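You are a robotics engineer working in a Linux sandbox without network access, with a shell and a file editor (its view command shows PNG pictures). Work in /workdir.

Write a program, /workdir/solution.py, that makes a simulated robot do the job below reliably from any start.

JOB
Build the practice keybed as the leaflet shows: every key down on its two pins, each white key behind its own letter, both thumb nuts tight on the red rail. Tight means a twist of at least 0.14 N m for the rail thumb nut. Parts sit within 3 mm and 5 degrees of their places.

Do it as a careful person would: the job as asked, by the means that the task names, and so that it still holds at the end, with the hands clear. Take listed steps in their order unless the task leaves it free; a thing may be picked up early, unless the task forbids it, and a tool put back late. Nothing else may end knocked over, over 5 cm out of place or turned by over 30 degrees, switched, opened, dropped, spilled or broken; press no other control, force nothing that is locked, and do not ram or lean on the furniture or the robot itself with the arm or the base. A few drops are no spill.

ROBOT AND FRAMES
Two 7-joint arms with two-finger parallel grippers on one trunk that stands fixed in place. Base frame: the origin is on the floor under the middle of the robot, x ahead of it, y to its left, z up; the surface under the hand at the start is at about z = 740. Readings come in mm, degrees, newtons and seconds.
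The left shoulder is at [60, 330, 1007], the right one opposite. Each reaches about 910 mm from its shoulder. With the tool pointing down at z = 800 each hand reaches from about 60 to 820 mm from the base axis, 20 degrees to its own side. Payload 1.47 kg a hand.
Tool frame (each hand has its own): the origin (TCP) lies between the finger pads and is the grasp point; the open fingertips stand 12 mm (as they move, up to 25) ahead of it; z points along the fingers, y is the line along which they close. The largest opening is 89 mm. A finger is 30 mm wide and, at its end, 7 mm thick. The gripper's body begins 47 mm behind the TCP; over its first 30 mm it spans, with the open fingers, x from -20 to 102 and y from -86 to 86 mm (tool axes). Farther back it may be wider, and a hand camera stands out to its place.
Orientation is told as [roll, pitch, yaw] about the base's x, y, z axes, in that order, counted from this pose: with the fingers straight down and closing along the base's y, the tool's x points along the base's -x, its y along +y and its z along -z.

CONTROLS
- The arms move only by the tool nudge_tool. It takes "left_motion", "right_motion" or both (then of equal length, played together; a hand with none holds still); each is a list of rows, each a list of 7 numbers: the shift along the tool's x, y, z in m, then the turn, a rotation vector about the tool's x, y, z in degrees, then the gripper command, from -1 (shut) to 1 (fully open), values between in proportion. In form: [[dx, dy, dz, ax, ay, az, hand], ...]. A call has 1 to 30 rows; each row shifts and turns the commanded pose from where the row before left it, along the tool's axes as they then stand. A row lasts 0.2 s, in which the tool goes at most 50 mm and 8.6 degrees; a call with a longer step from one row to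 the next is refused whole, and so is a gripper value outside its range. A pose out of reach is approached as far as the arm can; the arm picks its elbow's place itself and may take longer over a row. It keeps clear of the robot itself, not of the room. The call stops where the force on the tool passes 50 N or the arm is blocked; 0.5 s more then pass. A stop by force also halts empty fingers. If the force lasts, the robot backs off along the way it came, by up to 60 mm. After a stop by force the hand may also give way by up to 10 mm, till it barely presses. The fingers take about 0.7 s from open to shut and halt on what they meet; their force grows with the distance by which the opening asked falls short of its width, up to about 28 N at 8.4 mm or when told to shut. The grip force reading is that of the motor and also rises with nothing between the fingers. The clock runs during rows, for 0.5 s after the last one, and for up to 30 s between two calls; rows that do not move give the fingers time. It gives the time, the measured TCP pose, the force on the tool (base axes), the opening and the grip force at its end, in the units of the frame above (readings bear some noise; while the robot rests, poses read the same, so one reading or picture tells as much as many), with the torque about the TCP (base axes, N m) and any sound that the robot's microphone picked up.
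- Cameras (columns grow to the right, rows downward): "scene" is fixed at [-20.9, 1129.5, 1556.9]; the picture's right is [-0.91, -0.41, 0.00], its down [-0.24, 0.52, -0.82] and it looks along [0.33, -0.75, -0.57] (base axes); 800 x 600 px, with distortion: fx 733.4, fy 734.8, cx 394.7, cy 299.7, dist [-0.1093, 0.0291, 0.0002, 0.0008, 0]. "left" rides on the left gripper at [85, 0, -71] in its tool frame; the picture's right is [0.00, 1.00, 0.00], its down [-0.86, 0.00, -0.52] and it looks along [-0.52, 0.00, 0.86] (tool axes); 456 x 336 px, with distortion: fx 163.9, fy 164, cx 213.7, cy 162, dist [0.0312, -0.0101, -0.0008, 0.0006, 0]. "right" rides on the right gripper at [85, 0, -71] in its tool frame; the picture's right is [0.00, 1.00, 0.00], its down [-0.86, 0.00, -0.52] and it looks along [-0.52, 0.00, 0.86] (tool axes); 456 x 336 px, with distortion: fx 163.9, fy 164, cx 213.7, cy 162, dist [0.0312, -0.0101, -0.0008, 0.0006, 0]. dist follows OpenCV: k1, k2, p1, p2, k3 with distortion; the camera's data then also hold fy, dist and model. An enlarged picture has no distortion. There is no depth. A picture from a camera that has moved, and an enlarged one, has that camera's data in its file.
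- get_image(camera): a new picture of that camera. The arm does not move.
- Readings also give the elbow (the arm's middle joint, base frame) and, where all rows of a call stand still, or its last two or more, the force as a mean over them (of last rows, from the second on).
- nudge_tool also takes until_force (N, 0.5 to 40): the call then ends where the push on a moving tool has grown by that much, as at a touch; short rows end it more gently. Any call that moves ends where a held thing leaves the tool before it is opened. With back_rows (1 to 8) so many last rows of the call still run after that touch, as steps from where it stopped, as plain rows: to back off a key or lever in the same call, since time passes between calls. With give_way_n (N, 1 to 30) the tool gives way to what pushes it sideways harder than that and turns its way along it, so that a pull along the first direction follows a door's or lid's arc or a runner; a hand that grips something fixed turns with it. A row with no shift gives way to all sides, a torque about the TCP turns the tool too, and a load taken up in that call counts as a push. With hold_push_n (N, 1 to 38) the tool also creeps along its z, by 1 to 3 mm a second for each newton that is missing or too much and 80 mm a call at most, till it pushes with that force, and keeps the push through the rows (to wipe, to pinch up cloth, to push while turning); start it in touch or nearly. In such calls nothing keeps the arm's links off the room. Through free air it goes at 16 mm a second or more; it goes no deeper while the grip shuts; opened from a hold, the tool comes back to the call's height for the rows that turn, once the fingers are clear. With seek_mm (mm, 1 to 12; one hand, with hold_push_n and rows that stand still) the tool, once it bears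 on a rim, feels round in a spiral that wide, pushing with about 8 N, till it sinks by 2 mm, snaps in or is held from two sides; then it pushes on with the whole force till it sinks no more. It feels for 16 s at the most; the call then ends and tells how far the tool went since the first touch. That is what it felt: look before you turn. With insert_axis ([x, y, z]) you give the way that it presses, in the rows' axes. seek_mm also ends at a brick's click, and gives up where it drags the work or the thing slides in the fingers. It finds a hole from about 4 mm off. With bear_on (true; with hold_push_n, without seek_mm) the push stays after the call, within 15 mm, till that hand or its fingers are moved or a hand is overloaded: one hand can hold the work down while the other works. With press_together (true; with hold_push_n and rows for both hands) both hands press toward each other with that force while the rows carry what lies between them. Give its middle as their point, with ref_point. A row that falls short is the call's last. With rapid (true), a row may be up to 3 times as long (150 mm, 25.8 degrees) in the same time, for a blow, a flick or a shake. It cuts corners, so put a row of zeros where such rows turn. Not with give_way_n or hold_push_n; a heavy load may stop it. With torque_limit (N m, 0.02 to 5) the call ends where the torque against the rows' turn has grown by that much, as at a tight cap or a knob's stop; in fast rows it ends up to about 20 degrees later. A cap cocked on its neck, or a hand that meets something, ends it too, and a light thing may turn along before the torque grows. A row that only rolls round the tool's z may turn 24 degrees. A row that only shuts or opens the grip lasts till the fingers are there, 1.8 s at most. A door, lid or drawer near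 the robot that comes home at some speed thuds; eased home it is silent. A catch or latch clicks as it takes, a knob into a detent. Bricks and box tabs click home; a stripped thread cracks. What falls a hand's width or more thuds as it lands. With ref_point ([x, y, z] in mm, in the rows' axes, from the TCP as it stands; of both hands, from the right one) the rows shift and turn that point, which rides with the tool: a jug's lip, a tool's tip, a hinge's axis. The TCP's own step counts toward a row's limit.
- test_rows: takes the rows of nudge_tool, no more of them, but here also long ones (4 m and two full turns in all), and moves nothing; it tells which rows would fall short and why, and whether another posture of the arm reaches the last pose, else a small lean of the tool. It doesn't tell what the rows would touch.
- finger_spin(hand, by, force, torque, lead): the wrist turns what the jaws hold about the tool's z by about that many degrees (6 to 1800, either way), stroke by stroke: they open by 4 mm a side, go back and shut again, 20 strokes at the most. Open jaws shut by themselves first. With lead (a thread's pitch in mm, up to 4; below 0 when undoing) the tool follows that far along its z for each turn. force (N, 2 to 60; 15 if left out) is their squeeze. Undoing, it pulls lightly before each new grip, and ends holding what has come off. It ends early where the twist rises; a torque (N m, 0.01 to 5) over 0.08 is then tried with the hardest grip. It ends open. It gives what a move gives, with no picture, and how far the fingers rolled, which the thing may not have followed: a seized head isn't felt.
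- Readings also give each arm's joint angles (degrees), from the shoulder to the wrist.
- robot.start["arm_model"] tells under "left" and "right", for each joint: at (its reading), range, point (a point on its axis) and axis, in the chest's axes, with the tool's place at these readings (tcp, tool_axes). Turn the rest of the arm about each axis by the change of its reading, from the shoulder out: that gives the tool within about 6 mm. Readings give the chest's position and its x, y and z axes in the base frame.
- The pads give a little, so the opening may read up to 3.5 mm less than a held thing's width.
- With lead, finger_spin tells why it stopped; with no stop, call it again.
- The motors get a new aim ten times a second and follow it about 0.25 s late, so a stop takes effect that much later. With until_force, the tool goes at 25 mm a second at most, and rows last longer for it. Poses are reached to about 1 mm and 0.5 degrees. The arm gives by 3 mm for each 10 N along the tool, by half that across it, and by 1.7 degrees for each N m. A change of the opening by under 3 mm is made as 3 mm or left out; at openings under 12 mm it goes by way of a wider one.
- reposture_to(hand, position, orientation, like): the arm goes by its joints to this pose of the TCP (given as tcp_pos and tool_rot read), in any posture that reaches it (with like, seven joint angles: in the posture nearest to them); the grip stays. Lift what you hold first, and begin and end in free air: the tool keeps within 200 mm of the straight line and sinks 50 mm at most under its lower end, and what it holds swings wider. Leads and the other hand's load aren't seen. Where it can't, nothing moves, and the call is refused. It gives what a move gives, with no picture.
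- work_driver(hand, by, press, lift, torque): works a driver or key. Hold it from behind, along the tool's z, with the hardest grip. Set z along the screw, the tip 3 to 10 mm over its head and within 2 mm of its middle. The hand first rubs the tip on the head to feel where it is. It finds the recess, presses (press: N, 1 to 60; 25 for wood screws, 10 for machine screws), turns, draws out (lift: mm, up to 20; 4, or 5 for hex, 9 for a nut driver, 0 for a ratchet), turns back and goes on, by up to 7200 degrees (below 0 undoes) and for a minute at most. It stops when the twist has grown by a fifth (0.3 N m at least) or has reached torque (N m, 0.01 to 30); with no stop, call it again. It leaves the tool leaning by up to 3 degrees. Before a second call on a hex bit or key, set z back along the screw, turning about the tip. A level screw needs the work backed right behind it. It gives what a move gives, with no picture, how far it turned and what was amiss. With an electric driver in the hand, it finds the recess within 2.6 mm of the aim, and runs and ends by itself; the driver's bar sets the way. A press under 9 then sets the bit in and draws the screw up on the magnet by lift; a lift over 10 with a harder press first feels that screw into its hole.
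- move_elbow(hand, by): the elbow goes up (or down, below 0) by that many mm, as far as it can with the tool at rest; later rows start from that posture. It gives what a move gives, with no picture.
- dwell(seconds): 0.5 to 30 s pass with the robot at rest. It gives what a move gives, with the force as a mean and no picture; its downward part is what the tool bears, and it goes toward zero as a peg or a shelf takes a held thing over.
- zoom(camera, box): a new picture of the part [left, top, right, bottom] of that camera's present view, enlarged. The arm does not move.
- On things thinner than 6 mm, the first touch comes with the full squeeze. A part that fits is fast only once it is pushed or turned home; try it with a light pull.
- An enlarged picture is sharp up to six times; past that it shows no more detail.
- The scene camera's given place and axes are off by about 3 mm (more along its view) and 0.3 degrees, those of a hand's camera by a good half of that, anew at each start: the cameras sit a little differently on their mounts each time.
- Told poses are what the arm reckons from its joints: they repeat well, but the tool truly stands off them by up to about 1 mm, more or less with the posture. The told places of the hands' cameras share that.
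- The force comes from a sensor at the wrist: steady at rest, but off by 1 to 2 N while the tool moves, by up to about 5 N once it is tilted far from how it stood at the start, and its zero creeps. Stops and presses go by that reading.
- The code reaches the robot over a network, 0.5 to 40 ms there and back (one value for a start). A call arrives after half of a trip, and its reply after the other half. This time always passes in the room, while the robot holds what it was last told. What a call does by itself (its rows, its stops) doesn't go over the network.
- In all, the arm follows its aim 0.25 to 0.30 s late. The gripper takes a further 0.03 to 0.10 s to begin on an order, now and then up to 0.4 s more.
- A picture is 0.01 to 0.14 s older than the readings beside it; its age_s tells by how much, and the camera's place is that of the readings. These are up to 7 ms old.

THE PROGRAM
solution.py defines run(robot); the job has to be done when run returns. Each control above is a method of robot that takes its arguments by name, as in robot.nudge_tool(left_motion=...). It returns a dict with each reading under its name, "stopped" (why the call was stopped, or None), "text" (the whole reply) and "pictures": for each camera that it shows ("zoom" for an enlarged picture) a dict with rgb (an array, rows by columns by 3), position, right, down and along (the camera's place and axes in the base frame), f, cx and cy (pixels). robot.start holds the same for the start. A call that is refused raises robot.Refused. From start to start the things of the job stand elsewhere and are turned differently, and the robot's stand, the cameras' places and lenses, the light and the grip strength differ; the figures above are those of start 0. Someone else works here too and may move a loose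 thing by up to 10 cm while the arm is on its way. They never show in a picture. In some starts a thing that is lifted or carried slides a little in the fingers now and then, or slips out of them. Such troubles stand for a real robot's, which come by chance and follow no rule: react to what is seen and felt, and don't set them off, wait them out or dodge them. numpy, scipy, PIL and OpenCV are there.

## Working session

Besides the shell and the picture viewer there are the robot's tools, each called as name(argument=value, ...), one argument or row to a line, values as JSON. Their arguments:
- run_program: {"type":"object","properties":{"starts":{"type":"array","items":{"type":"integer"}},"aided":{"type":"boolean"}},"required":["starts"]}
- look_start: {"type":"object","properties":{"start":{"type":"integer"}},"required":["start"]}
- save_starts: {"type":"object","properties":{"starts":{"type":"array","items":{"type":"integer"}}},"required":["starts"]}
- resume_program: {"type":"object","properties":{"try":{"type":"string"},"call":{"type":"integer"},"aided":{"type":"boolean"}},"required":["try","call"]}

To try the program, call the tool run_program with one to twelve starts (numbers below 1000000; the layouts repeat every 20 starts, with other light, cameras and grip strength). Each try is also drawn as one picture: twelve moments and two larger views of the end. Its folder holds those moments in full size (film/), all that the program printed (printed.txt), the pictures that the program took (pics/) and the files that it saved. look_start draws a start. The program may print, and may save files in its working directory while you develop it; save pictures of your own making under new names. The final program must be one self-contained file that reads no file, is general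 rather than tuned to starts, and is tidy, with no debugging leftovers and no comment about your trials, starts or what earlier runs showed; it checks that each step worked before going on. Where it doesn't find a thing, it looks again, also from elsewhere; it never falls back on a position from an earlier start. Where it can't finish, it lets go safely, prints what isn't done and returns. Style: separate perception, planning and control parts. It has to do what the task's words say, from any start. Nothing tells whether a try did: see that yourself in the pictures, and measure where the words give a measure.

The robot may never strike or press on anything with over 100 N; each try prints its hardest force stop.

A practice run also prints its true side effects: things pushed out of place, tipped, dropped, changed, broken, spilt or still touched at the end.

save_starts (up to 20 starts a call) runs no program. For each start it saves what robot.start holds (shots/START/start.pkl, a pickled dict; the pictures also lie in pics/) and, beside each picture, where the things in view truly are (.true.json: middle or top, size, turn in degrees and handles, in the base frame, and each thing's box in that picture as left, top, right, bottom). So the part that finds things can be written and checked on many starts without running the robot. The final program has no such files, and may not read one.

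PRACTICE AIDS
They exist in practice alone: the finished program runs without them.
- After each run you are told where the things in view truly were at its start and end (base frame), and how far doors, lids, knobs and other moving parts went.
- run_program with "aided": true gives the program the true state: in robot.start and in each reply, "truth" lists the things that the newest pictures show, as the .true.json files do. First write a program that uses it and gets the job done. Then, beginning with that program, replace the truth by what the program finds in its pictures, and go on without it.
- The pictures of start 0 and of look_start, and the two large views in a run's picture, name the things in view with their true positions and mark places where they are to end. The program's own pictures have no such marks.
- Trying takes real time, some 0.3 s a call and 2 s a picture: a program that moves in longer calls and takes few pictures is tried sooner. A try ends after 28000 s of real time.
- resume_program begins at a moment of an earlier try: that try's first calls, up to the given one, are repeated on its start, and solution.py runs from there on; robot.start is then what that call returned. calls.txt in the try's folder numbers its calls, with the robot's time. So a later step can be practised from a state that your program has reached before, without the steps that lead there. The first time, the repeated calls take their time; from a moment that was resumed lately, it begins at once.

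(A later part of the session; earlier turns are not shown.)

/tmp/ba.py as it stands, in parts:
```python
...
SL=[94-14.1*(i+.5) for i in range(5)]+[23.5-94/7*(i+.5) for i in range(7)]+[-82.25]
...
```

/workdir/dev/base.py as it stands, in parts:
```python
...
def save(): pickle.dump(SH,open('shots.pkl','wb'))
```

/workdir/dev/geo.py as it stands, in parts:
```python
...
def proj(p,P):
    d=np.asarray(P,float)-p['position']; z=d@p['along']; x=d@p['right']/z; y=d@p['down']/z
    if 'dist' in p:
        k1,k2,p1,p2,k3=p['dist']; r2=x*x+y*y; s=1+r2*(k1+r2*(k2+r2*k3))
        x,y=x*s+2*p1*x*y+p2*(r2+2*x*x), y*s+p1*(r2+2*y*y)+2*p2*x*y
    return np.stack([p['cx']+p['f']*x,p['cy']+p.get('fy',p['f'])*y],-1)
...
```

```bash
cd /workdir; cat >> /tmp/ba2.py <<'EOF'
tiles=[]
for x,s in zip(X,st):
    Rm=Rot.from_euler('xyz',x[3:],degrees=True); row=[]
    for P in ([68.5,SL[0],45],[68.5,SL[5],45],[68.5,SL[12],45],[2.5,SL[1],30],[2.5,SL[10],30],[-39.5,82.25,30],[-39.5,-58.75,30],[68.5,108.5,71],[68.5,-108.5,71]):
        P=np.array(P); t=np.zeros((170,170,3),np.uint8)
        for p in s[1]:
            u,v=proj(p,Rm.apply(P)+x[:3]); r=17
            if not(r<u<455-r and r<v<333-r): continue
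            M=np.array([[5,0,85-5*u],[0,5,85-5*v]]); t=cv2.warpAffine(p['rgb'],M,(170,170),flags=cv2.INTER_CUBIC)
            for dz in (0,-1,-2,-4,-6,-8):
                q=proj(p,Rm.apply(P+[0,0,dz])+x[:3]); q=M@np.r_[q,1]; cv2.circle(t,(int(q[0]),int(q[1])),2 if dz==0 else 1,(0,255,0),-1)
        row.append(t)
    tiles.append(np.hstack(row))
Image.fromarray(np.vstack(tiles)).save('/tmp/a.png')
EOF
python3 /tmp/ba2.py >/dev/null
```

```text
(no output)
```

View /tmp/a.png

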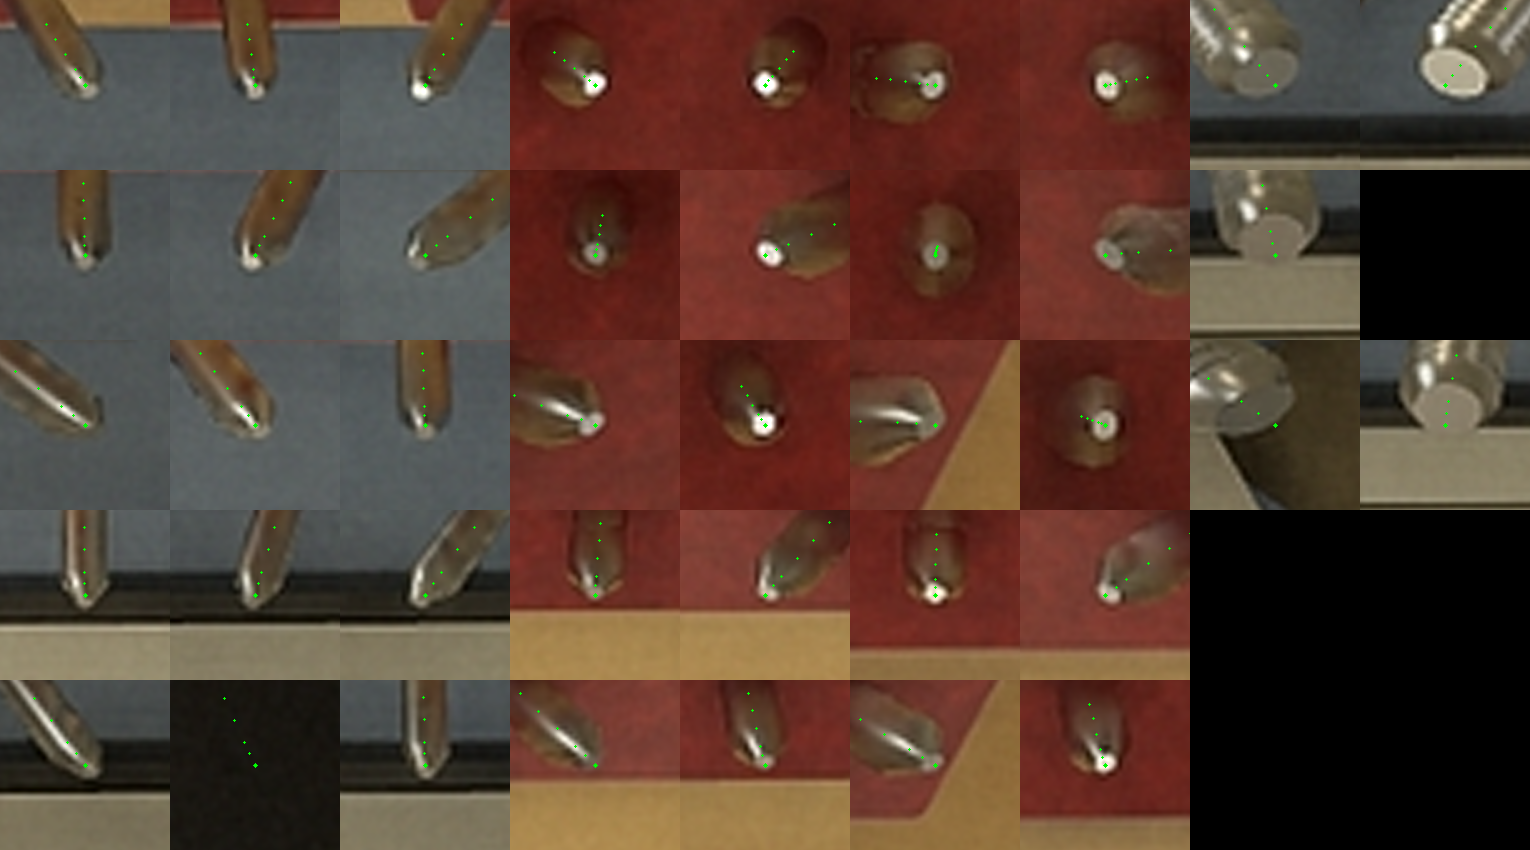

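```bash
cd /workdir; ls -la . dev runs | head -80; cat dev/base.py; cat dev/gather.py; cat dev/geo.py; cat dev/mont.py
```

```text
.:
total 36
drwxr-xr-x  7 agent agent 4096 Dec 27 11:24 .
drwxr-xr-x 22 root  root  4096 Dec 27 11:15 ..
drwxr-xr-x  2 agent agent 4096 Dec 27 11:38 dev
drwxr-xr-x  2 agent agent 4096 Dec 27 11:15 pics
drwxr-xr-x 18 agent agent 4096 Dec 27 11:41 runs
drwxr-xr-x 22 agent agent 4096 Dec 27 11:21 shots
-rw-r--r--  1 agent agent 5056 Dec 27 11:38 solution.py
drwxr-xr-x  3 agent agent 4096 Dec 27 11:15 start0

dev:
total 24
drwxr-xr-x 2 agent agent 4096 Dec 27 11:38 .
drwxr-xr-x 7 agent agent 4096 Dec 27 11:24 ..
-rw-r--r-- 1 agent agent 2319 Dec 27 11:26 base.py
-rw-r--r-- 1 agent agent 2737 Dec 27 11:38 gather.py
-rw-r--r-- 1 agent agent 1132 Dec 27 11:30 geo.py
-rw-r--r-- 1 agent agent  669 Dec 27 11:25 mont.py

runs:
total 72
drwxr-xr-x 18 agent agent 4096 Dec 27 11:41 .
drwxr-xr-x  7 agent agent 4096 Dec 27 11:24 ..
drwxr-xr-x  4 agent agent 4096 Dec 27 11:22 002_start0
drwxr-xr-x  4 agent agent 4096 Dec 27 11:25 003_start0
drwxr-xr-x  4 agent agent 4096 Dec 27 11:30 004_start0
drwxr-xr-x  4 agent agent 4096 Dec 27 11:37 005_start0
drwxr-xr-x  4 agent agent 4096 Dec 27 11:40 006_start0
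drwxr-xr-x  4 agent agent 4096 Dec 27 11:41 006_start105
drwxr-xr-x  4 agent agent 4096 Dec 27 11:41 006_start126
drwxr-xr-x  4 agent agent 4096 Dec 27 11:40 006_start147
drwxr-xr-x  4 agent agent 4096 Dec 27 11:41 006_start168
drwxr-xr-x  4 agent agent 4096 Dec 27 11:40 006_start189
drwxr-xr-x  4 agent agent 4096 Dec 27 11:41 006_start21
drwxr-xr-x  4 agent agent 4096 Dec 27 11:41 006_start210
drwxr-xr-x  4 agent agent 4096 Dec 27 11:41 006_start231
drwxr-xr-x  4 agent agent 4096 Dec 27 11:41 006_start42
drwxr-xr-x  4 agent agent 4096 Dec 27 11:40 006_start63
drwxr-xr-x  4 agent agent 4096 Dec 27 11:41 006_start84
import numpy as np, time, pickle
from scipy.spatial.transform import Rotation as Rot
R0=np.diag([-1.,1,-1])
def rpy(r,p,y): return Rot.from_euler('xyz',[r,p,y],degrees=True).as_matrix()@R0
class Arm:
    def __init__(s,robot,side,st):
        s.r=robot; s.side=side; s.st=st; s.g=1.0; s.sync()
    def sync(s): s.cp=s.pos(); s.cR=s.rot()
    def pos(s): return np.array(s.st[s.side+'_tcp_pos'])
    def rot(s): return rpy(*s.st[s.side+'_tool_rot'])
    def show(s,tag=''):
        print(s.side,tag,np.round(s.cp,1),'->',s.pos(),s.st[s.side+'_tool_rot'],s.st['stopped'],'F',s.st[s.side+'_contact_force'],'T',s.st[s.side+'_wrist_torque'],'w',s.st[s.side+'_gripper_width'],s.st[s.side+'_gripper_force'],'t',s.st['time'])
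        ex=[l for l in s.st['text'].split('\n') if not l.startswith(('left','right','time','chest'))]
        if ex: print('   ',ex)
    def dwell(s,t=0.5):
        s.st=s.r.dwell(seconds=t); s.show('dwell')
    def go(s,p=None,R=None,g=None,step=45,extra=0,**kw):
        p0=s.cp; Ra=s.cR; R=Ra if R is None else R; p=p0 if p is None else np.array(p,float)
        if g is not None: s.g=g
        rv=Rot.from_matrix(Ra.T@R).as_rotvec(degrees=True)
        n=int(max(1,np.ceil(np.linalg.norm(p-p0)/step),np.ceil(np.linalg.norm(rv)/8)))
        rows=[];Rc=Ra
        for i in range(n):
            rows.append([*(Rc.T@(p-p0)/n/1000),*(rv/n),s.g]); Rc=Rc@Rot.from_rotvec(rv/n,degrees=True).as_matrix()
        rows+=[[0,0,0,0,0,0,s.g]]*extra
        rows=[[float(x) for x in r] for r in rows]
        t=time.time()
        for i in range(0,len(rows),30):
            s.st=s.r.nudge_tool(**{s.side+'_motion':rows[i:i+30]},**kw)
        s.cp=p; s.cR=R
        s.show('go')
        if s.st['stopped']: s.sync()
        return s.st
SH=[]
def shot(robot,cam,tag):
    p=robot.get_image(camera=cam)['pictures'][cam]; SH.append((tag,p)); return p
def zoom_at(robot,cam,pic,P,k,tag=''):
    d=np.array(P)-pic['position']; z=d@pic['along']
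    u=pic['cx']+pic['f']*(d@pic['right'])/z; v=pic['cy']+pic['f']*(d@pic['down'])/z
    H,W=pic['rgb'].shape[:2]; w=W/k/2; h=H/k/2
    u=np.clip(u,w,W-w); v=np.clip(v,h,H-h)
    r=robot.zoom(camera=cam,box=[int(u-w),int(v-h),int(u+w),int(v+h)])
    SH.append((tag,r['pictures']['zoom']))
    return r['pictures']['zoom']
def save(): pickle.dump(SH,open('shots.pkl','wb'))
import cv2
def mosaic(robot,cam,lens,rect,k):
    H,W=lens['rgb'].shape[:2]; f=lens['f']*k
    x0,y0,x1,y1=rect
    x0=max(x0,-lens['cx']/lens['f']); x1=min(x1,(W-lens['cx'])/lens['f']); y0=max(y0,-lens['cy']/lens['f']); y1=min(y1,(H-lens['cy'])/lens['f'])
    w,h=W/f,H/f
    def centres(a,b,s):
        n=max(1,int(np.ceil((b-a-0.06*s)/(0.92*s))))
        return [(a+b)/2] if n==1 else np.linspace(a+.48*s,b-.48*s,n)
    size=(int((x1-x0)*f),int((y1-y0)*f)); tot=np.zeros(size[::-1]+(3,),np.float32); wt=np.zeros(size[::-1],np.float32); ps=[]
    for y in centres(y0,y1,h):
        for x in centres(x0,x1,w):
            r2=x*x+y*y; s=1+lens['dist'][0]*r2+lens['dist'][1]*r2*r2
            u=np.clip(lens['cx']+lens['f']*x*s,W/k/2,W-W/k/2); v=np.clip(lens['cy']+lens['f']*y*s,H/k/2,H-H/k/2)
            p=robot.zoom(camera=cam,box=[round(u-W/k/2),round(v-H/k/2),round(u+W/k/2),round(v+H/k/2)])['pictures']['zoom']; ps.append(p)
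            a=f/p['f']; M=np.array([[a,0,-x0*f-a*p['cx']],[0,a,-y0*f-a*p['cy']]])
            hh,ww=p['rgb'].shape[:2]
            fe=np.outer(np.minimum(np.minimum(np.arange(hh),np.arange(hh)[::-1]),12),np.minimum(np.minimum(np.arange(ww),np.arange(ww)[::-1]),12)).astype(np.float32)
            fw=cv2.warpAffine(fe,M,size); tot+=cv2.warpAffine(p['rgb'].astype(np.float32),M,size,flags=cv2.INTER_CUBIC,borderMode=cv2.BORDER_REPLICATE)*fw[...,None]; wt+=fw
    out={k:np.mean([p[k] for p in ps],0) for k in('position','right','down','along')}
    out.update(rgb=np.clip(tot/np.maximum(wt,1e-6)[...,None]+.5,0,255).astype(np.uint8),f=f,cx=-x0*f,cy=-y0*f,valid=wt>0,n=len(ps),jit=np.ptp([p['position'] for p in ps],axis=0))
    return out
def run(robot):
    L=Arm(robot,'left',robot.start); R=Arm(robot,'right',robot.start); P=robot.start['pictures']
    T=robot.start['truth']; fx,fy,_=T[0]['centre']; out={'truth':T,'start':P}
    def look(A,tag,rect,k):
        out[tag]=m=mosaic(robot,A.side,P[A.side],rect,k); m['tool']=(A.pos(),A.rot(),A.st[A.side+'_gripper_width']); m['side']=A.side; print(tag,m['n'],m['jit'])
    R.go([fx-10,fy-280,1080],rpy(0,0,0),extra=2); look(R,'survey_r',(-.8,-1,.8,.3),1.8)
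    L.go([fx-10,fy+280,1080],rpy(0,0,0),extra=2); look(L,'survey_l',(-.8,-1,.8,.3),1.8)
    cb=[t['centre'] for t in T if t['name']=='cheek block']; cb.sort(key=lambda c:c[1])
    L.go([cb[-1][0]+20,cb[-1][1],900],extra=2); look(L,'block_l',(-.6,-1,.6,.3),2.2)
    L.go([fx-90,fy+290,880],extra=2); look(L,'keys_l',(-.6,-1,.6,.3),2.2)
    L.go([fx-10,fy+20,950],extra=2); look(L,'frame_l',(-.6,-1,.6,.3),2.2)
    R.go([fx+90,fy-280,900],extra=2); look(R,'nuts_r',(-.6,-1,.6,.3),2.2)
    R.go([fx-90,fy-250,880],extra=2); look(R,'keys_r',(-.6,-1,.6,.3),2.2)
    pickle.dump(out,open('data.pkl','wb'))
import numpy as np, cv2, pickle
from PIL import Image, ImageDraw
def proj(p,P):
    d=np.asarray(P,float)-p['position']; z=d@p['along']; x=d@p['right']/z; y=d@p['down']/z
    if 'dist' in p:
        k1,k2,p1,p2,k3=p['dist']; r2=x*x+y*y; s=1+r2*(k1+r2*(k2+r2*k3))
        x,y=x*s+2*p1*x*y+p2*(r2+2*x*x), y*s+p1*(r2+2*y*y)+2*p2*x*y
    return np.stack([p['cx']+p['f']*x,p['cy']+p.get('fy',p['f'])*y],-1)
def ortho(p,O,ex,ey,xr,yr,s):
    xs=np.arange(xr[0],xr[1],1/s); ys=np.arange(yr[0],yr[1],1/s)
    P=np.array(O)+xs[None,:,None]*np.array(ex)+ys[:,None,None]*np.array(ey)
    uv=proj(p,P).astype(np.float32)
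    return cv2.remap(p['rgb'],uv[...,0],uv[...,1],cv2.INTER_CUBIC)
def grid(im,xr,yr,s,step=10):
    I=Image.fromarray(im); D=ImageDraw.Draw(I,'RGBA')
    for x in range(int(np.ceil(xr[0]/step))*step,int(xr[1]),step):
        u=(x-xr[0])*s; D.line([u,0,u,I.height],fill=(0,255,255,70)); D.text((u+1,0),str(x),fill=(255,255,0))
    for y in range(int(np.ceil(yr[0]/step))*step,int(yr[1]),step):
        v=(y-yr[0])*s; D.line([0,v,I.width,v],fill=(0,255,255,70)); D.text((0,v),str(y),fill=(255,255,0))
    return np.array(I)
import sys, numpy as np
from PIL import Image, ImageDraw
def mont(files,out,cols=3,scale=1):
    ims=[Image.open(f).convert('RGB') for f in files]
    w=max(i.width for i in ims); h=max(i.height for i in ims)
    w=int(w*scale);h=int(h*scale)
    rows=(len(ims)+cols-1)//cols
    M=Image.new('RGB',(w*cols,h*rows))
    for k,(i,f) in enumerate(zip(ims,files)):
        i=i.resize((int(i.width*scale),int(i.height*scale)),Image.LANCZOS)
        ImageDraw.Draw(i).text((3,3),f.split('/')[-1][:-4],fill=(255,255,0))
        M.paste(i,((k%cols)*w,(k//cols)*h))
    M.save(out)
if __name__=='__main__':
    mont(sys.argv[4:],sys.argv[1],int(sys.argv[2]),float(sys.argv[3]))
```

View /workdir/start0/pics/000_scene.png

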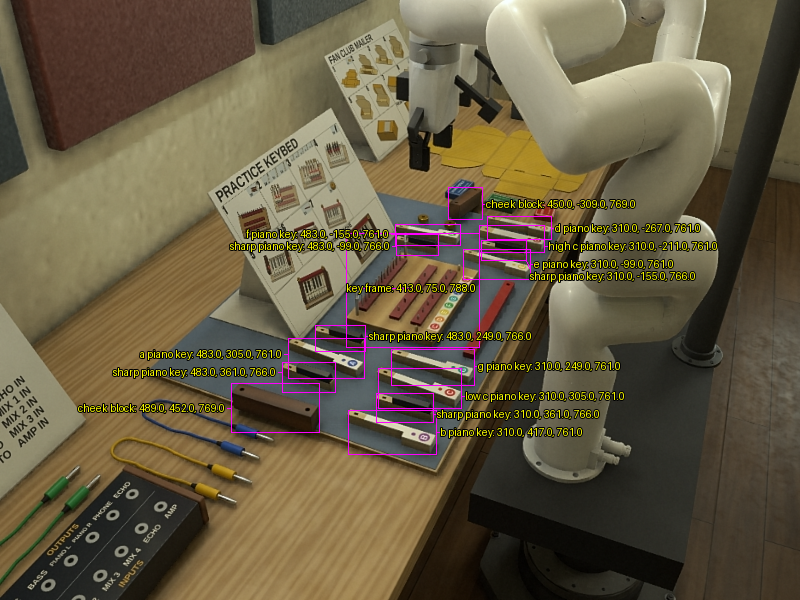

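```bash
cat /tmp/ba.py; echo ------; cat /tmp/ba2.py; cat /workdir/shots/0/pics/*scene*.true.json | head -60
```

```text
import sys,json; sys.path.insert(0,'dev')
from geo import *
from scipy.spatial.transform import Rotation as Rot
# parametric outlines for measuring dimensions
def seg(a,b,n): 
    a=np.array(a,float);b=np.array(b,float); t=(np.arange(n)+.5)/n; t=.06+.88*t
    return a+t[:,None]*(b-a), np.tile((b-a)/np.linalg.norm(b-a),(n,1))
def rect(x0,x1,y0,y1,z,nx,ny): return [seg((x0,y0,z),(x1,y0,z),nx),seg((x0,y1,z),(x1,y1,z),nx),seg((x0,y0,z),(x0,y1,z),ny),seg((x1,y0,z),(x1,y1,z),ny)]
def ring(c,r,n):
    a=np.arange(n)*2*np.pi/n; return (np.array(c)+r*np.c_[np.cos(a),np.sin(a),0*a], np.c_[-np.sin(a),np.cos(a),0*a])
P=23.5
SL=[94-14.1*(i+.5) for i in range(5)]+[23.5-94/7*(i+.5) for i in range(7)]+[-82.25]
def frame(d):
    E=rect(-d['bx'],d['bx'],-d['by'],d['by'],d['bz'],20,30)[:3]
    for k in('f1','f2','f3'): E+=rect(d[k]-d['fw'],d[k]+d['fw'],-d['fy'],d['fy'],d['fz'],5,30)[:(3 if k=='f3' else 4)]
    E+=rect(d['s0'],d['s1'],-d['sy'],d['sy'],d['sz'],5,30)
    for i in range(8):
        E.append(ring((d['dx'],(3.5-i)*d['dp'],d['sz']),d['dr'],20))
        E.append(ring((d['p1'],(3.5-i)*P,d['p1z']),d['tip'],8))
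    for i in (1,3,6,8,10): E.append(ring((d['p2'],d['y%d'%i],d['p2z']),d['tip'],8))
    for i in range(13): E.append(ring((d['p3'],d['r%d'%i],d['p3z']),d['tip'],8))
    for s in(-1,1):
        E.append(ring((d['wx'],s*d['wy'],d['wz']),d['wr'],12)); E.append(ring((d['ux'],s*d['uy'],d['uz']),d['ur'],12))
    return E
def match(p,W,T,R):
    uv=proj(p,W); t=proj(p,W+T*.1)-uv; t/=np.linalg.norm(t,axis=1)[:,None]; n=np.c_[t[:,1],-t[:,0]]
    ks=np.arange(-R-1,R+1.01,.5); im=p['rgb'].astype(np.float32)
    g=uv[:,None,None]+ks[None,:,None,None]*n[:,None,None]+np.array([-.7,0,.7])[None,None,:,None]*t[:,None,None]
    g=g.astype(np.float32).reshape(len(uv),-1,2)
    pr=cv2.remap(im,g[...,0],g[...,1],cv2.INTER_CUBIC).reshape(len(uv),len(ks),3,3).mean(2)
    G=np.linalg.norm(pr[:,2:]-pr[:,:-2],axis=2); k=np.clip(G.argmax(1),1,G.shape[1]-2); i=np.arange(len(uv))
    a,b,c=G[i,k-1],G[i,k],G[i,k+1]; off=ks[1:-1][k]+.5*np.clip(.5*(a-c)/(a-2*b+c-1e-6),-1,1)
    H,Wd=im.shape[:2]; ok=(b>=a)&(b>=c)&(b>6)&(uv[:,0]>R+3)&(uv[:,0]<Wd-R-3)&(uv[:,1]>R+3)&(uv[:,1]<H-R-3)
    return ok,n,uv+n*off[:,None]
def adjust(build,d,free,stations,reaches,zsig=1.0,out=None):
    # stations: list of [pose6, [pics]]
    d=dict(d); x0=[np.array(s[0],float) for s in stations]; X=[x.copy() for x in x0]
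    def pts(d):
        E=build(d); return np.vstack([e[0] for e in E]),np.vstack([e[1] for e in E])
    def world(x,P): return Rot.from_euler('xyz',x[3:],degrees=True).apply(P)+x[:3]
    for R in reaches:
        P0,T0=pts(d); dP=[(pts({**d,k:d[k]+1e-3})[0]-P0)/1e-3 for k in free]; A=[];b=[]; nf=len(free); N=nf+6*len(X)
        for si,(x,s) in enumerate(zip(X,stations)):
            Rm=Rot.from_euler('xyz',x[3:],degrees=True)
            for p in s[1]:
                W=world(x,P0); ok,n,q=match(p,W,Rm.apply(T0),R)
                if not ok.any(): continue
                W=W[ok];n=n[ok];uv=proj(p,W); J=np.zeros((ok.sum(),N))
                for j in range(nf): J[:,j]=((proj(p,W+Rm.apply(dP[j][ok])*1e-2)-uv)*n).sum(1)/1e-2
                for j in range(6): J[:,nf+6*si+j]=((proj(p,world(x+np.eye(6)[j]*1e-3,P0[ok]))-uv)*n).sum(1)/1e-3
                A.append(J); b.append(((q[ok]-uv)*n).sum(1))
        A=np.vstack(A);b=np.concatenate(b); dx=np.zeros(N)
        pr=np.r_[np.full(nf,1/1.5),np.tile([.01,.01,1/zsig,3,3,.01],len(X))]*2
        pb=np.r_[np.zeros(nf),np.concatenate([a-c for a,c in zip(x0,X)])]*pr
        for it in range(8):
            r=b-A@dx; w=1/np.sqrt(1+(r/max(.3,R/5))**2)
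            dx=np.linalg.lstsq(np.vstack([A*w[:,None],np.diag(pr)]),np.r_[b*w,pb],rcond=None)[0]
        for j,k in enumerate(free): d[k]+=dx[j]
        for si in range(len(X)): X[si]+=dx[nf+6*si:nf+6*si+6]
    print('n',len(b),'mad',np.median(np.abs(r)).round(3),{k:round(float(d[k]),2) for k in free})
    if out:
        ims=[]
        for x,s in zip(X,stations):
            for p in s[1]:
                im=cv2.resize(p['rgb'],None,fx=2,fy=2)
                for u,v in proj(p,world(x,pts(d)[0])): cv2.circle(im,(int(2*u+1),int(2*v+1)),1,(0,255,0),-1)
                ims.append(im[:666,:912])
        k=out[1]; Image.fromarray(np.vstack([np.hstack([ims[k[0]],ims[k[1]]]),np.hstack([ims[k[2]],ims[k[3]]])])).save(out[0])
    return d,X
if __name__=='__main__':
    S=pickle.load(open('runs/004_start0/shots.pkl','rb'))
    d=dict(bx=84,by=124,bz=14,f1=-40,f2=2,f3=70,fw=10,fy=94,fz=20,s0=-82,s1=-62,sy=94,sz=14,dx=-72,dp=23.5,dr=8.6,p1=-40,p1z=30,p2=2,p2z=30,p3=70,p3z=45,tip=.8,wx=-47,wy=109,wz=28,wr=1.8,ux=68,uy=109,uz=73,ur=2)
    d.update({'y%d'%i:SL[i] for i in(1,3,6,8,10)}); d.update({'r%d'%i:SL[i] for i in range(13)})
    st=[[[413,73.7,752,0,0,-.15],[p for t,p in S if t=='frame%d'%j]] for j in range(5)]
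    d,X=adjust(frame,d,[],st,[8,5,3])
    for s,x in zip(st,X): s[0]=x
    free=[k for k in d if k not in('fz','dp','f1')]
    d,X=adjust(frame,d,free,st,[8,6,5,4,3,3,2,2],out=('/tmp/a.png',(0,3,6,21)))
    print(np.round(X,2)); print(np.round(SL,2))
------
import sys; sys.path.insert(0,'/tmp'); sys.path.insert(0,'dev')
from ba import *
np.set_printoptions(suppress=True,linewidth=150)
def frame(d):
    E=rect(-d['bx'],d['bx'],-d['by'],d['by'],d['bz'],20,30)[:2]
    for k in('f1','f2','f3'): E+=rect(d[k+'a'],d[k+'b'],-d['fy'],d['fy'],d['fz'],5,30)[:(3 if k=='f3' else 4)]
    E+=rect(d['s0'],d['s1'],-d['sy'],d['sy'],d['sz'],5,30)
    for i in range(8):
        E.append(ring((d['dx'],(3.5-i)*d['dp'],d['sz']),d['dr'],20))
    for s in(-1,1):
        E.append(ring((d['wx'],s*d['wy'],d['wz']),d['wr'],12)); E.append(ring((d['ux'],s*d['uy'],d['uz']),d['ur'],12))
    return E
S=pickle.load(open('runs/004_start0/shots.pkl','rb'))
d=dict(bx=84,by=123.8,bz=13.5,f1a=-49.5,f1b=-29.5,f2a=-7.5,f2b=12.5,f3a=58.5,f3b=80,fy=94,fz=20,s0=-82,s1=-62,sy=94,sz=14,dx=-72,dp=23.5,dr=8.6,wx=-47.5,wy=108.5,wz=26,wr=1.8,ux=68,uy=108.5,uz=71,ur=2)
st=[[[412,73.8,754,0,0,.2],[p for t,p in S if t=='frame%d'%j]] for j in range(5)]
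d,X=adjust(frame,d,[],st,[8,5,3])
for s,x in zip(st,X): s[0]=np.r_[x[:3],0,0,x[5]]
free=[k for k in d if k not in('sz','dp','dx')]
d,X=adjust(frame,d,free,st,[5,4,3,3,2,2])
print(np.round(X,2))
# triangulate the pin tips
def tri(P):
    A=np.zeros((3,3));b=np.zeros(3);rays=[]
    for x,s in zip(X,st):
        Rm=Rot.from_euler('xyz',x[3:],degrees=True)
        for p in s[1]:
            u,v=proj(p,Rm.apply(P)+x[:3]); r=9
            if not(r<u<455-r and r<v<333-r): continue
            w=p['rgb'][int(v)-r:int(v)+r+1,int(u)-r:int(u)+r+1].astype(float).min(2)
            if w.max()<190: continue
            m=np.clip(w-.75*w.max(),0,None); yy,xx=np.mgrid[-r:r+1,-r:r+1]
            uu=int(u)+(m*xx).sum()/m.sum(); vv=int(v)+(m*yy).sum()/m.sum()
            e=p['along']+p['right']*(uu-p['cx'])/p['f']+p['down']*(vv-p['cy'])/p['f']; e=Rm.inv().apply(e/np.linalg.norm(e)); o=Rm.inv().apply(p['position']-x[:3])
            M=np.eye(3)-np.outer(e,e); A+=M; b+=M@o; rays.append((M,o))
    if len(rays)<2: return None
    Q=np.linalg.solve(A+1e-6*np.eye(3),b); return np.round(Q,2),len(rays),round(max(np.linalg.norm(M@(Q-o)) for M,o in rays),2)
for i in range(8): print('front',(3.5-i)*23.5,tri(np.array([-39.5,(3.5-i)*23.5,30])))
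for i in (1,3,6,8,10): print('mid',round(SL[i],2),tri(np.array([2,SL[i],30])))
for i in range(13): print('rear',round(SL[i],2),tri(np.array([69,SL[i],46])))
tiles=[]
for x,s in zip(X,st):
    Rm=Rot.from_euler('xyz',x[3:],degrees=True); row=[]
    for P in ([68.5,SL[0],45],[68.5,SL[5],45],[68.5,SL[12],45],[2.5,SL[1],30],[2.5,SL[10],30],[-39.5,82.25,30],[-39.5,-58.75,30],[68.5,108.5,71],[68.5,-108.5,71]):
        P=np.array(P); t=np.zeros((170,170,3),np.uint8)
        for p in s[1]:
            u,v=proj(p,Rm.apply(P)+x[:3]); r=17
            if not(r<u<455-r and r<v<333-r): continue
            M=np.array([[5,0,85-5*u],[0,5,85-5*v]]); t=cv2.warpAffine(p['rgb'],M,(170,170),flags=cv2.INTER_CUBIC)
            for dz in (0,-1,-2,-4,-6,-8):
                q=proj(p,Rm.apply(P+[0,0,dz])+x[:3]); q=M@np.r_[q,1]; cv2.circle(t,(int(q[0]),int(q[1])),2 if dz==0 else 1,(0,255,0),-1)
        row.append(t)
    tiles.append(np.hstack(row))
Image.fromarray(np.vstack(tiles)).save('/tmp/a.png')
{"time_s": 0.0, "things": [{"name": "key frame", "centre": [413.0, 75.0, 788.0], "size": [248.0, 168.0, 73.0], "yaw": -90.0, "tilt": 0, "foot_top_z": [752.0, 825.0], "box": [346, 233, 479, 347]}, {"name": "low c piano key", "centre": [310.0, 305.0, 761.0], "size": [22.0, 140.0, 18.0], "yaw": -94.0, "tilt": 0, "foot_top_z": [752.0, 770.0], "box": [378, 368, 461, 408]}, {"name": "d piano key", "centre": [310.0, -267.0, 761.0], "size": [22.0, 140.0, 18.0], "yaw": -89.0, "tilt": 0, "foot_top_z": [752.0, 770.0], "box": [487, 216, 551, 239]}, {"name": "e piano key", "centre": [310.0, -99.0, 761.0], "size": [22.0, 140.0, 18.0], "yaw": -93.0, "tilt": 0, "foot_top_z": [752.0, 770.0], "box": [463, 249, 530, 279]}, {"name": "f piano key", "centre": [483.0, -155.0, 761.0], "size": [22.0, 140.0, 18.0], "yaw": -86.0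, "tilt": 0, "foot_top_z": [752.0, 770.0], "box": [395, 224, 460, 245]}, {"name": "g piano key", "centre": [310.0, 249.0, 761.0], "size": [22.0, 140.0, 18.0], "yaw": -90.0, "tilt": 0, "foot_top_z": [752.0, 770.0], "box": [391, 349, 474, 385]}, {"name": "a piano key", "centre": [483.0, 305.0, 761.0], "size": [22.0, 140.0, 18.0], "yaw": -94.0, "tilt": 0, "foot_top_z": [752.0, 770.0], "box": [288, 338, 364, 378]}, {"name": "b piano key", "centre": [310.0, 417.0, 761.0], "size": [22.0, 140.0, 18.0], "yaw": -89.0, "tilt": 0, "foot_top_z": [752.0, 770.0], "box": [348, 410, 436, 454]}, {"name": "high c piano key", "centre": [310.0, -211.0, 761.0], "size": [22.0, 140.0, 18.0], "yaw": -91.0, "tilt": 0, "foot_top_z": [752.0, 770.0], "box": [479, 225, 544, 252]}, {"name": "sharp piano key", "centre": [483.0, 249.0, 766.0], "size": [12.0, 92.0, 29.0], "yaw": -89.0, "tilt": 0, "foot_top_z": [752.0, 781.0], "box": [315, 325, 365, 351]}, {"name": "sharp piano key", "centre": [310.0, 361.0, 766.0], "size": [12.0, 92.0, 29.0], "yaw": -88.0, "tilt": 0, "foot_top_z": [752.0, 781.0], "box": [376, 393, 433, 422]}, {"name": "sharp piano key", "centre": [483.0, 361.0, 766.0], "size": [12.0, 92.0, 29.0], "yaw": -91.0, "tilt": 0, "foot_top_z": [752.0, 781.0], "box": [282, 362, 335, 392]}, {"name": "sharp piano key", "centre": [310.0, -155.0, 766.0], "size": [12.0, 92.0, 29.0], "yaw": -90.0, "tilt": 0, "foot_top_z": [752.0, 781.0], "box": [481, 240, 526, 260]}, {"name": "sharp piano key", "centre": [483.0, -99.0, 766.0], "size": [12.0, 92.0, 29.0], "yaw": -89.0, "tilt": 0, "foot_top_z": [752.0, 781.0], "box": [396, 234, 438, 255]}, {"name": "cheek block", "centre": [489.0, 452.0, 769.0], "size": [26.0, 140.0, 34.0], "yaw": 92.0, "tilt": 0, "foot_top_z": [752.0, 786.0], "box": [231, 383, 319, 432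]}, {"name": "cheek block", "centre": [450.0, -309.0, 769.0], "size": [26.0, 140.0, 34.0], "yaw": -3.0, "tilt": 10, "foot_top_z": [740.0, 797.0], "box": [448, 187, 482, 219]}]}
```

```bash
cd /workdir; cat > /tmp/v.py <<'E'
import pickle,sys,numpy as np,cv2
from PIL import Image
ims=[]
for s in (0,105,147,231):
    d=pickle.load(open(f'runs/006_start{s}/data.pkl','rb'))
    ims.append(np.hstack([d['survey_l']['rgb'],d['survey_r']['rgb']]))
    print(d['survey_l']['rgb'].shape,d['survey_l']['f'],d['keys_l']['rgb'].shape,d['keys_l']['f'])
h=min(i.shape[0] for i in ims); w=min(i.shape[1] for i in ims)
ims=[i[:h,:w] for i in ims]
Image.fromarray(np.vstack([np.hstack(ims[:2]),np.hstack(ims[2:])])).save('/tmp/a.png')
E
python3 /tmp/v.py
```

```text
(380, 472, 3) 295.02000000000004 (464, 432, 3) 360.58000000000004
(380, 472, 3) 295.02000000000004 (464, 432, 3) 360.58000000000004
(380, 472, 3) 295.02000000000004 (464, 432, 3) 360.58000000000004
(380, 472, 3) 295.02000000000004 (464, 432, 3) 360.58000000000004
```

View /tmp/a.png

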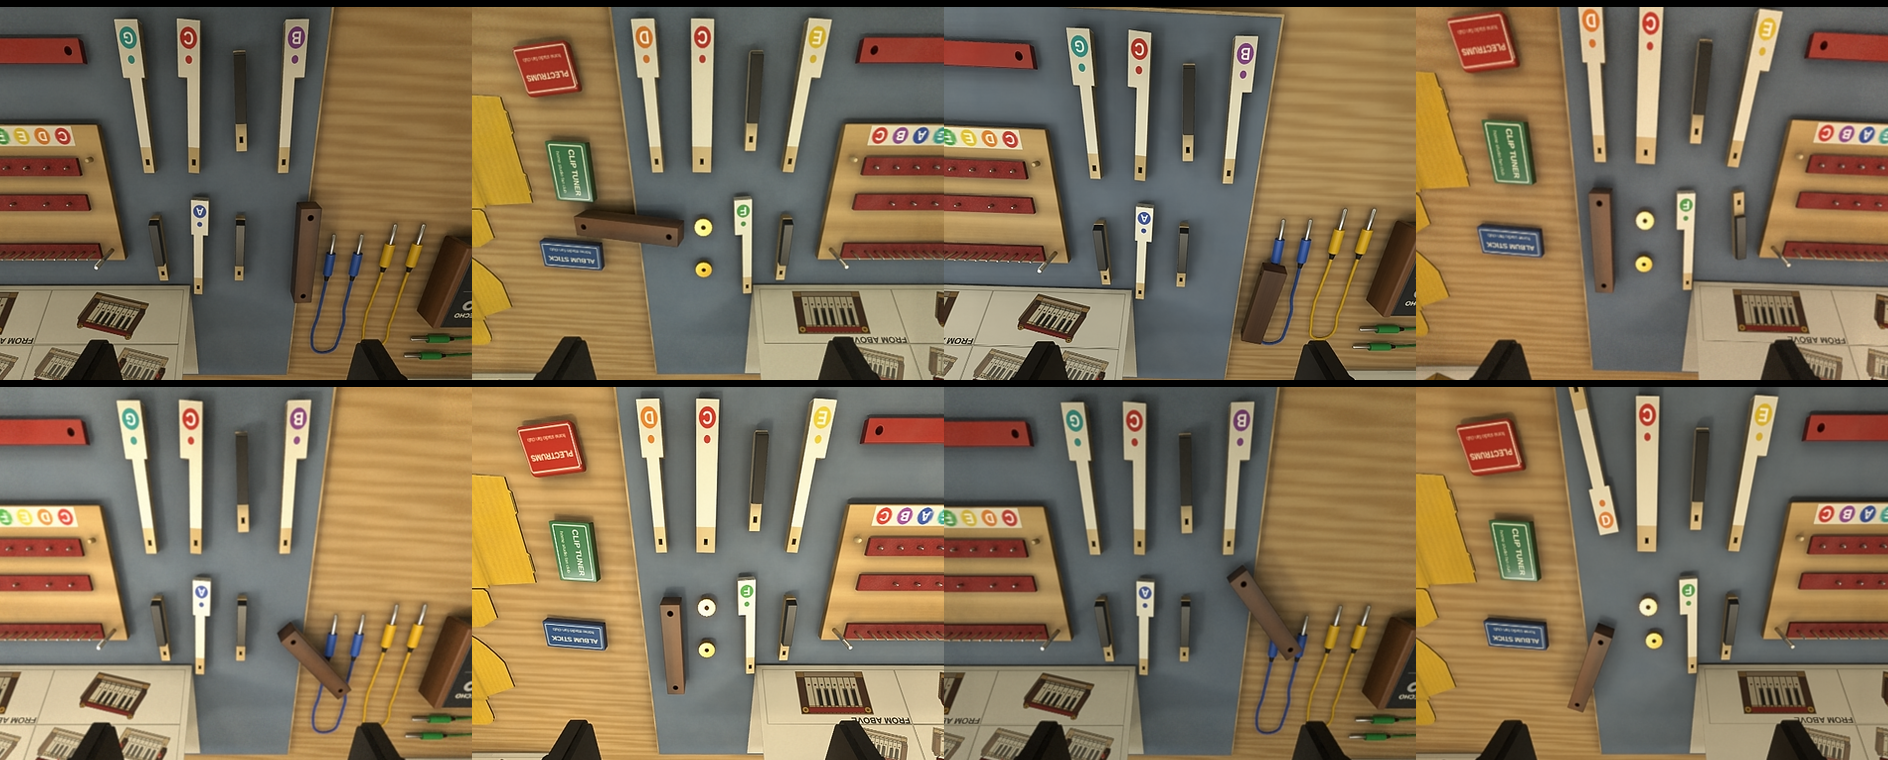

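```bash
cd /workdir; cat > /tmp/v.py <<'E'
import pickle,sys,numpy as np,cv2
from PIL import Image
S=pickle.load(open('runs/004_start0/shots.pkl','rb'))
print([t for t,p in S])
S2=pickle.load(open('runs/005_start0/shots.pkl','rb'))
print([t for t,p in S2])
sel=[p['rgb'][:334,:456] for t,p in S if t.startswith(('cheek','nuts','rail'))]
print(len(sel))
while len(sel)%4: sel.append(sel[0]*0)
sel=[np.pad(s,((0,334-s.shape[0]),(0,456-s.shape[1]),(0,0))) for s in sel]
Image.fromarray(np.vstack([np.hstack(sel[i:i+4]) for i in range(0,len(sel),4)])).save('/tmp/a.png')
sel=[p['rgb'][:334,:456] for t,p in S2 if 'held' in t]
sel=[np.pad(s,((0,334-s.shape[0]),(0,456-s.shape[1]),(0,0))) for s in sel]
while len(sel)%4: sel.append(sel[0]*0)
Image.fromarray(np.vstack([np.hstack(sel[i:i+4]) for i in range(0,len(sel),4)])).save('/tmp/b.png')
E
python3 /tmp/v.py
```

```text
['lowc305_full0', 'lowc305_all0', 'lowc305_front0', 'lowc305_rear0', 'lowc305_full1', 'lowc305_all1', 'lowc305_front1', 'lowc305_rear1', 'd-267_full0', 'd-267_all0', 'd-267_front0', 'd-267_rear0', 'd-267_full1', 'd-267_all1', 'd-267_front1', 'd-267_rear1', 'e-99_full0', 'e-99_all0', 'e-99_front0', 'e-99_rear0', 'e-99_full1', 'e-99_all1', 'e-99_front1', 'e-99_rear1', 'f-155_full0', 'f-155_all0', 'f-155_front0', 'f-155_rear0', 'f-155_full1', 'f-155_all1', 'f-155_front1', 'f-155_rear1', 'g249_full0', 'g249_all0', 'g249_front0', 'g249_rear0', 'g249_full1', 'g249_all1', 'g249_front1', 'g249_rear1', 'a305_full0', 'a305_all0', 'a305_front0', 'a305_rear0', 'a305_full1', 'a305_all1', 'a305_front1', 'a305_rear1', 'b417_full0', 'b417_all0', 'b417_front0', 'b417_rear0', 'b417_full1', 'b417_all1', 'b417_front1', 'b417_rear1', 'highc-211_full0', 'highc-211_all0', 'highc-211_front0', 'highc-211_rear0', 'highc-211_full1', 'highc-211_all1',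 'highc-211_front1', 'highc-211_rear1', 'sharp361_full0', 'sharp361_all0', 'sharp361_front0', 'sharp361_rear0', 'sharp361_full1', 'sharp361_all1', 'sharp361_front1', 'sharp361_rear1', 'sharp-155_full0', 'sharp-155_all0', 'sharp-155_front0', 'sharp-155_rear0', 'sharp-155_full1', 'sharp-155_all1', 'sharp-155_front1', 'sharp-155_rear1', 'cheekblock452_full0', 'cheekblock452_all0', 'cheekblock452_front0', 'cheekblock452_rear0', 'cheekblock452_full1', 'cheekblock452_all1', 'cheekblock452_front1', 'cheekblock452_rear1', 'cheekblock-309_full0', 'cheekblock-309_all0', 'cheekblock-309_front0', 'cheekblock-309_rear0', 'cheekblock-309_full1', 'cheekblock-309_all1', 'cheekblock-309_front1', 'cheekblock-309_rear1', 'nuts_full0', 'nuts_all0', 'nuts_front0', 'nuts_rear0', 'nuts_full1', 'nuts_all1', 'nuts_front1', 'nuts_rear1', 'frame_full0', 'frame0', 'frame0', 'frame0', 'frame0', 'frame0', 'frame0', 'frame_full1', 'frame1', 'frame1', 'frame1', 'frame1', 'frame1', 'frame1', 'frame_full2', 'frame2', 'frame2', 'frame2', 'frame2', 'frame2', 'frame2', 'frame_full3', 'frame3', 'frame3', 'frame3', 'frame3', 'frame3', 'frame3', 'rail3', 'rail3', 'rail3', 'frame_full4', 'frame4', 'frame4', 'frame4', 'frame4', 'frame4', 'frame4', 'rail4', 'rail4', 'rail4']
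['side_open', 'side_13', 'front_1', 'own_1', 'front_0.5', 'own_0.5', 'front_0', 'own_0', 'front_-0.4', 'own_-0.4', 'front_-0.7', 'own_-0.7', 'front_-1', 'own_-1', 'held0', 'held1', 'heldz-60', 'heldz0', 'heldz50', 'under', 'sheld1', 'sheldz-30', 'sheldz30', 'sunder', 'sside']
30
```

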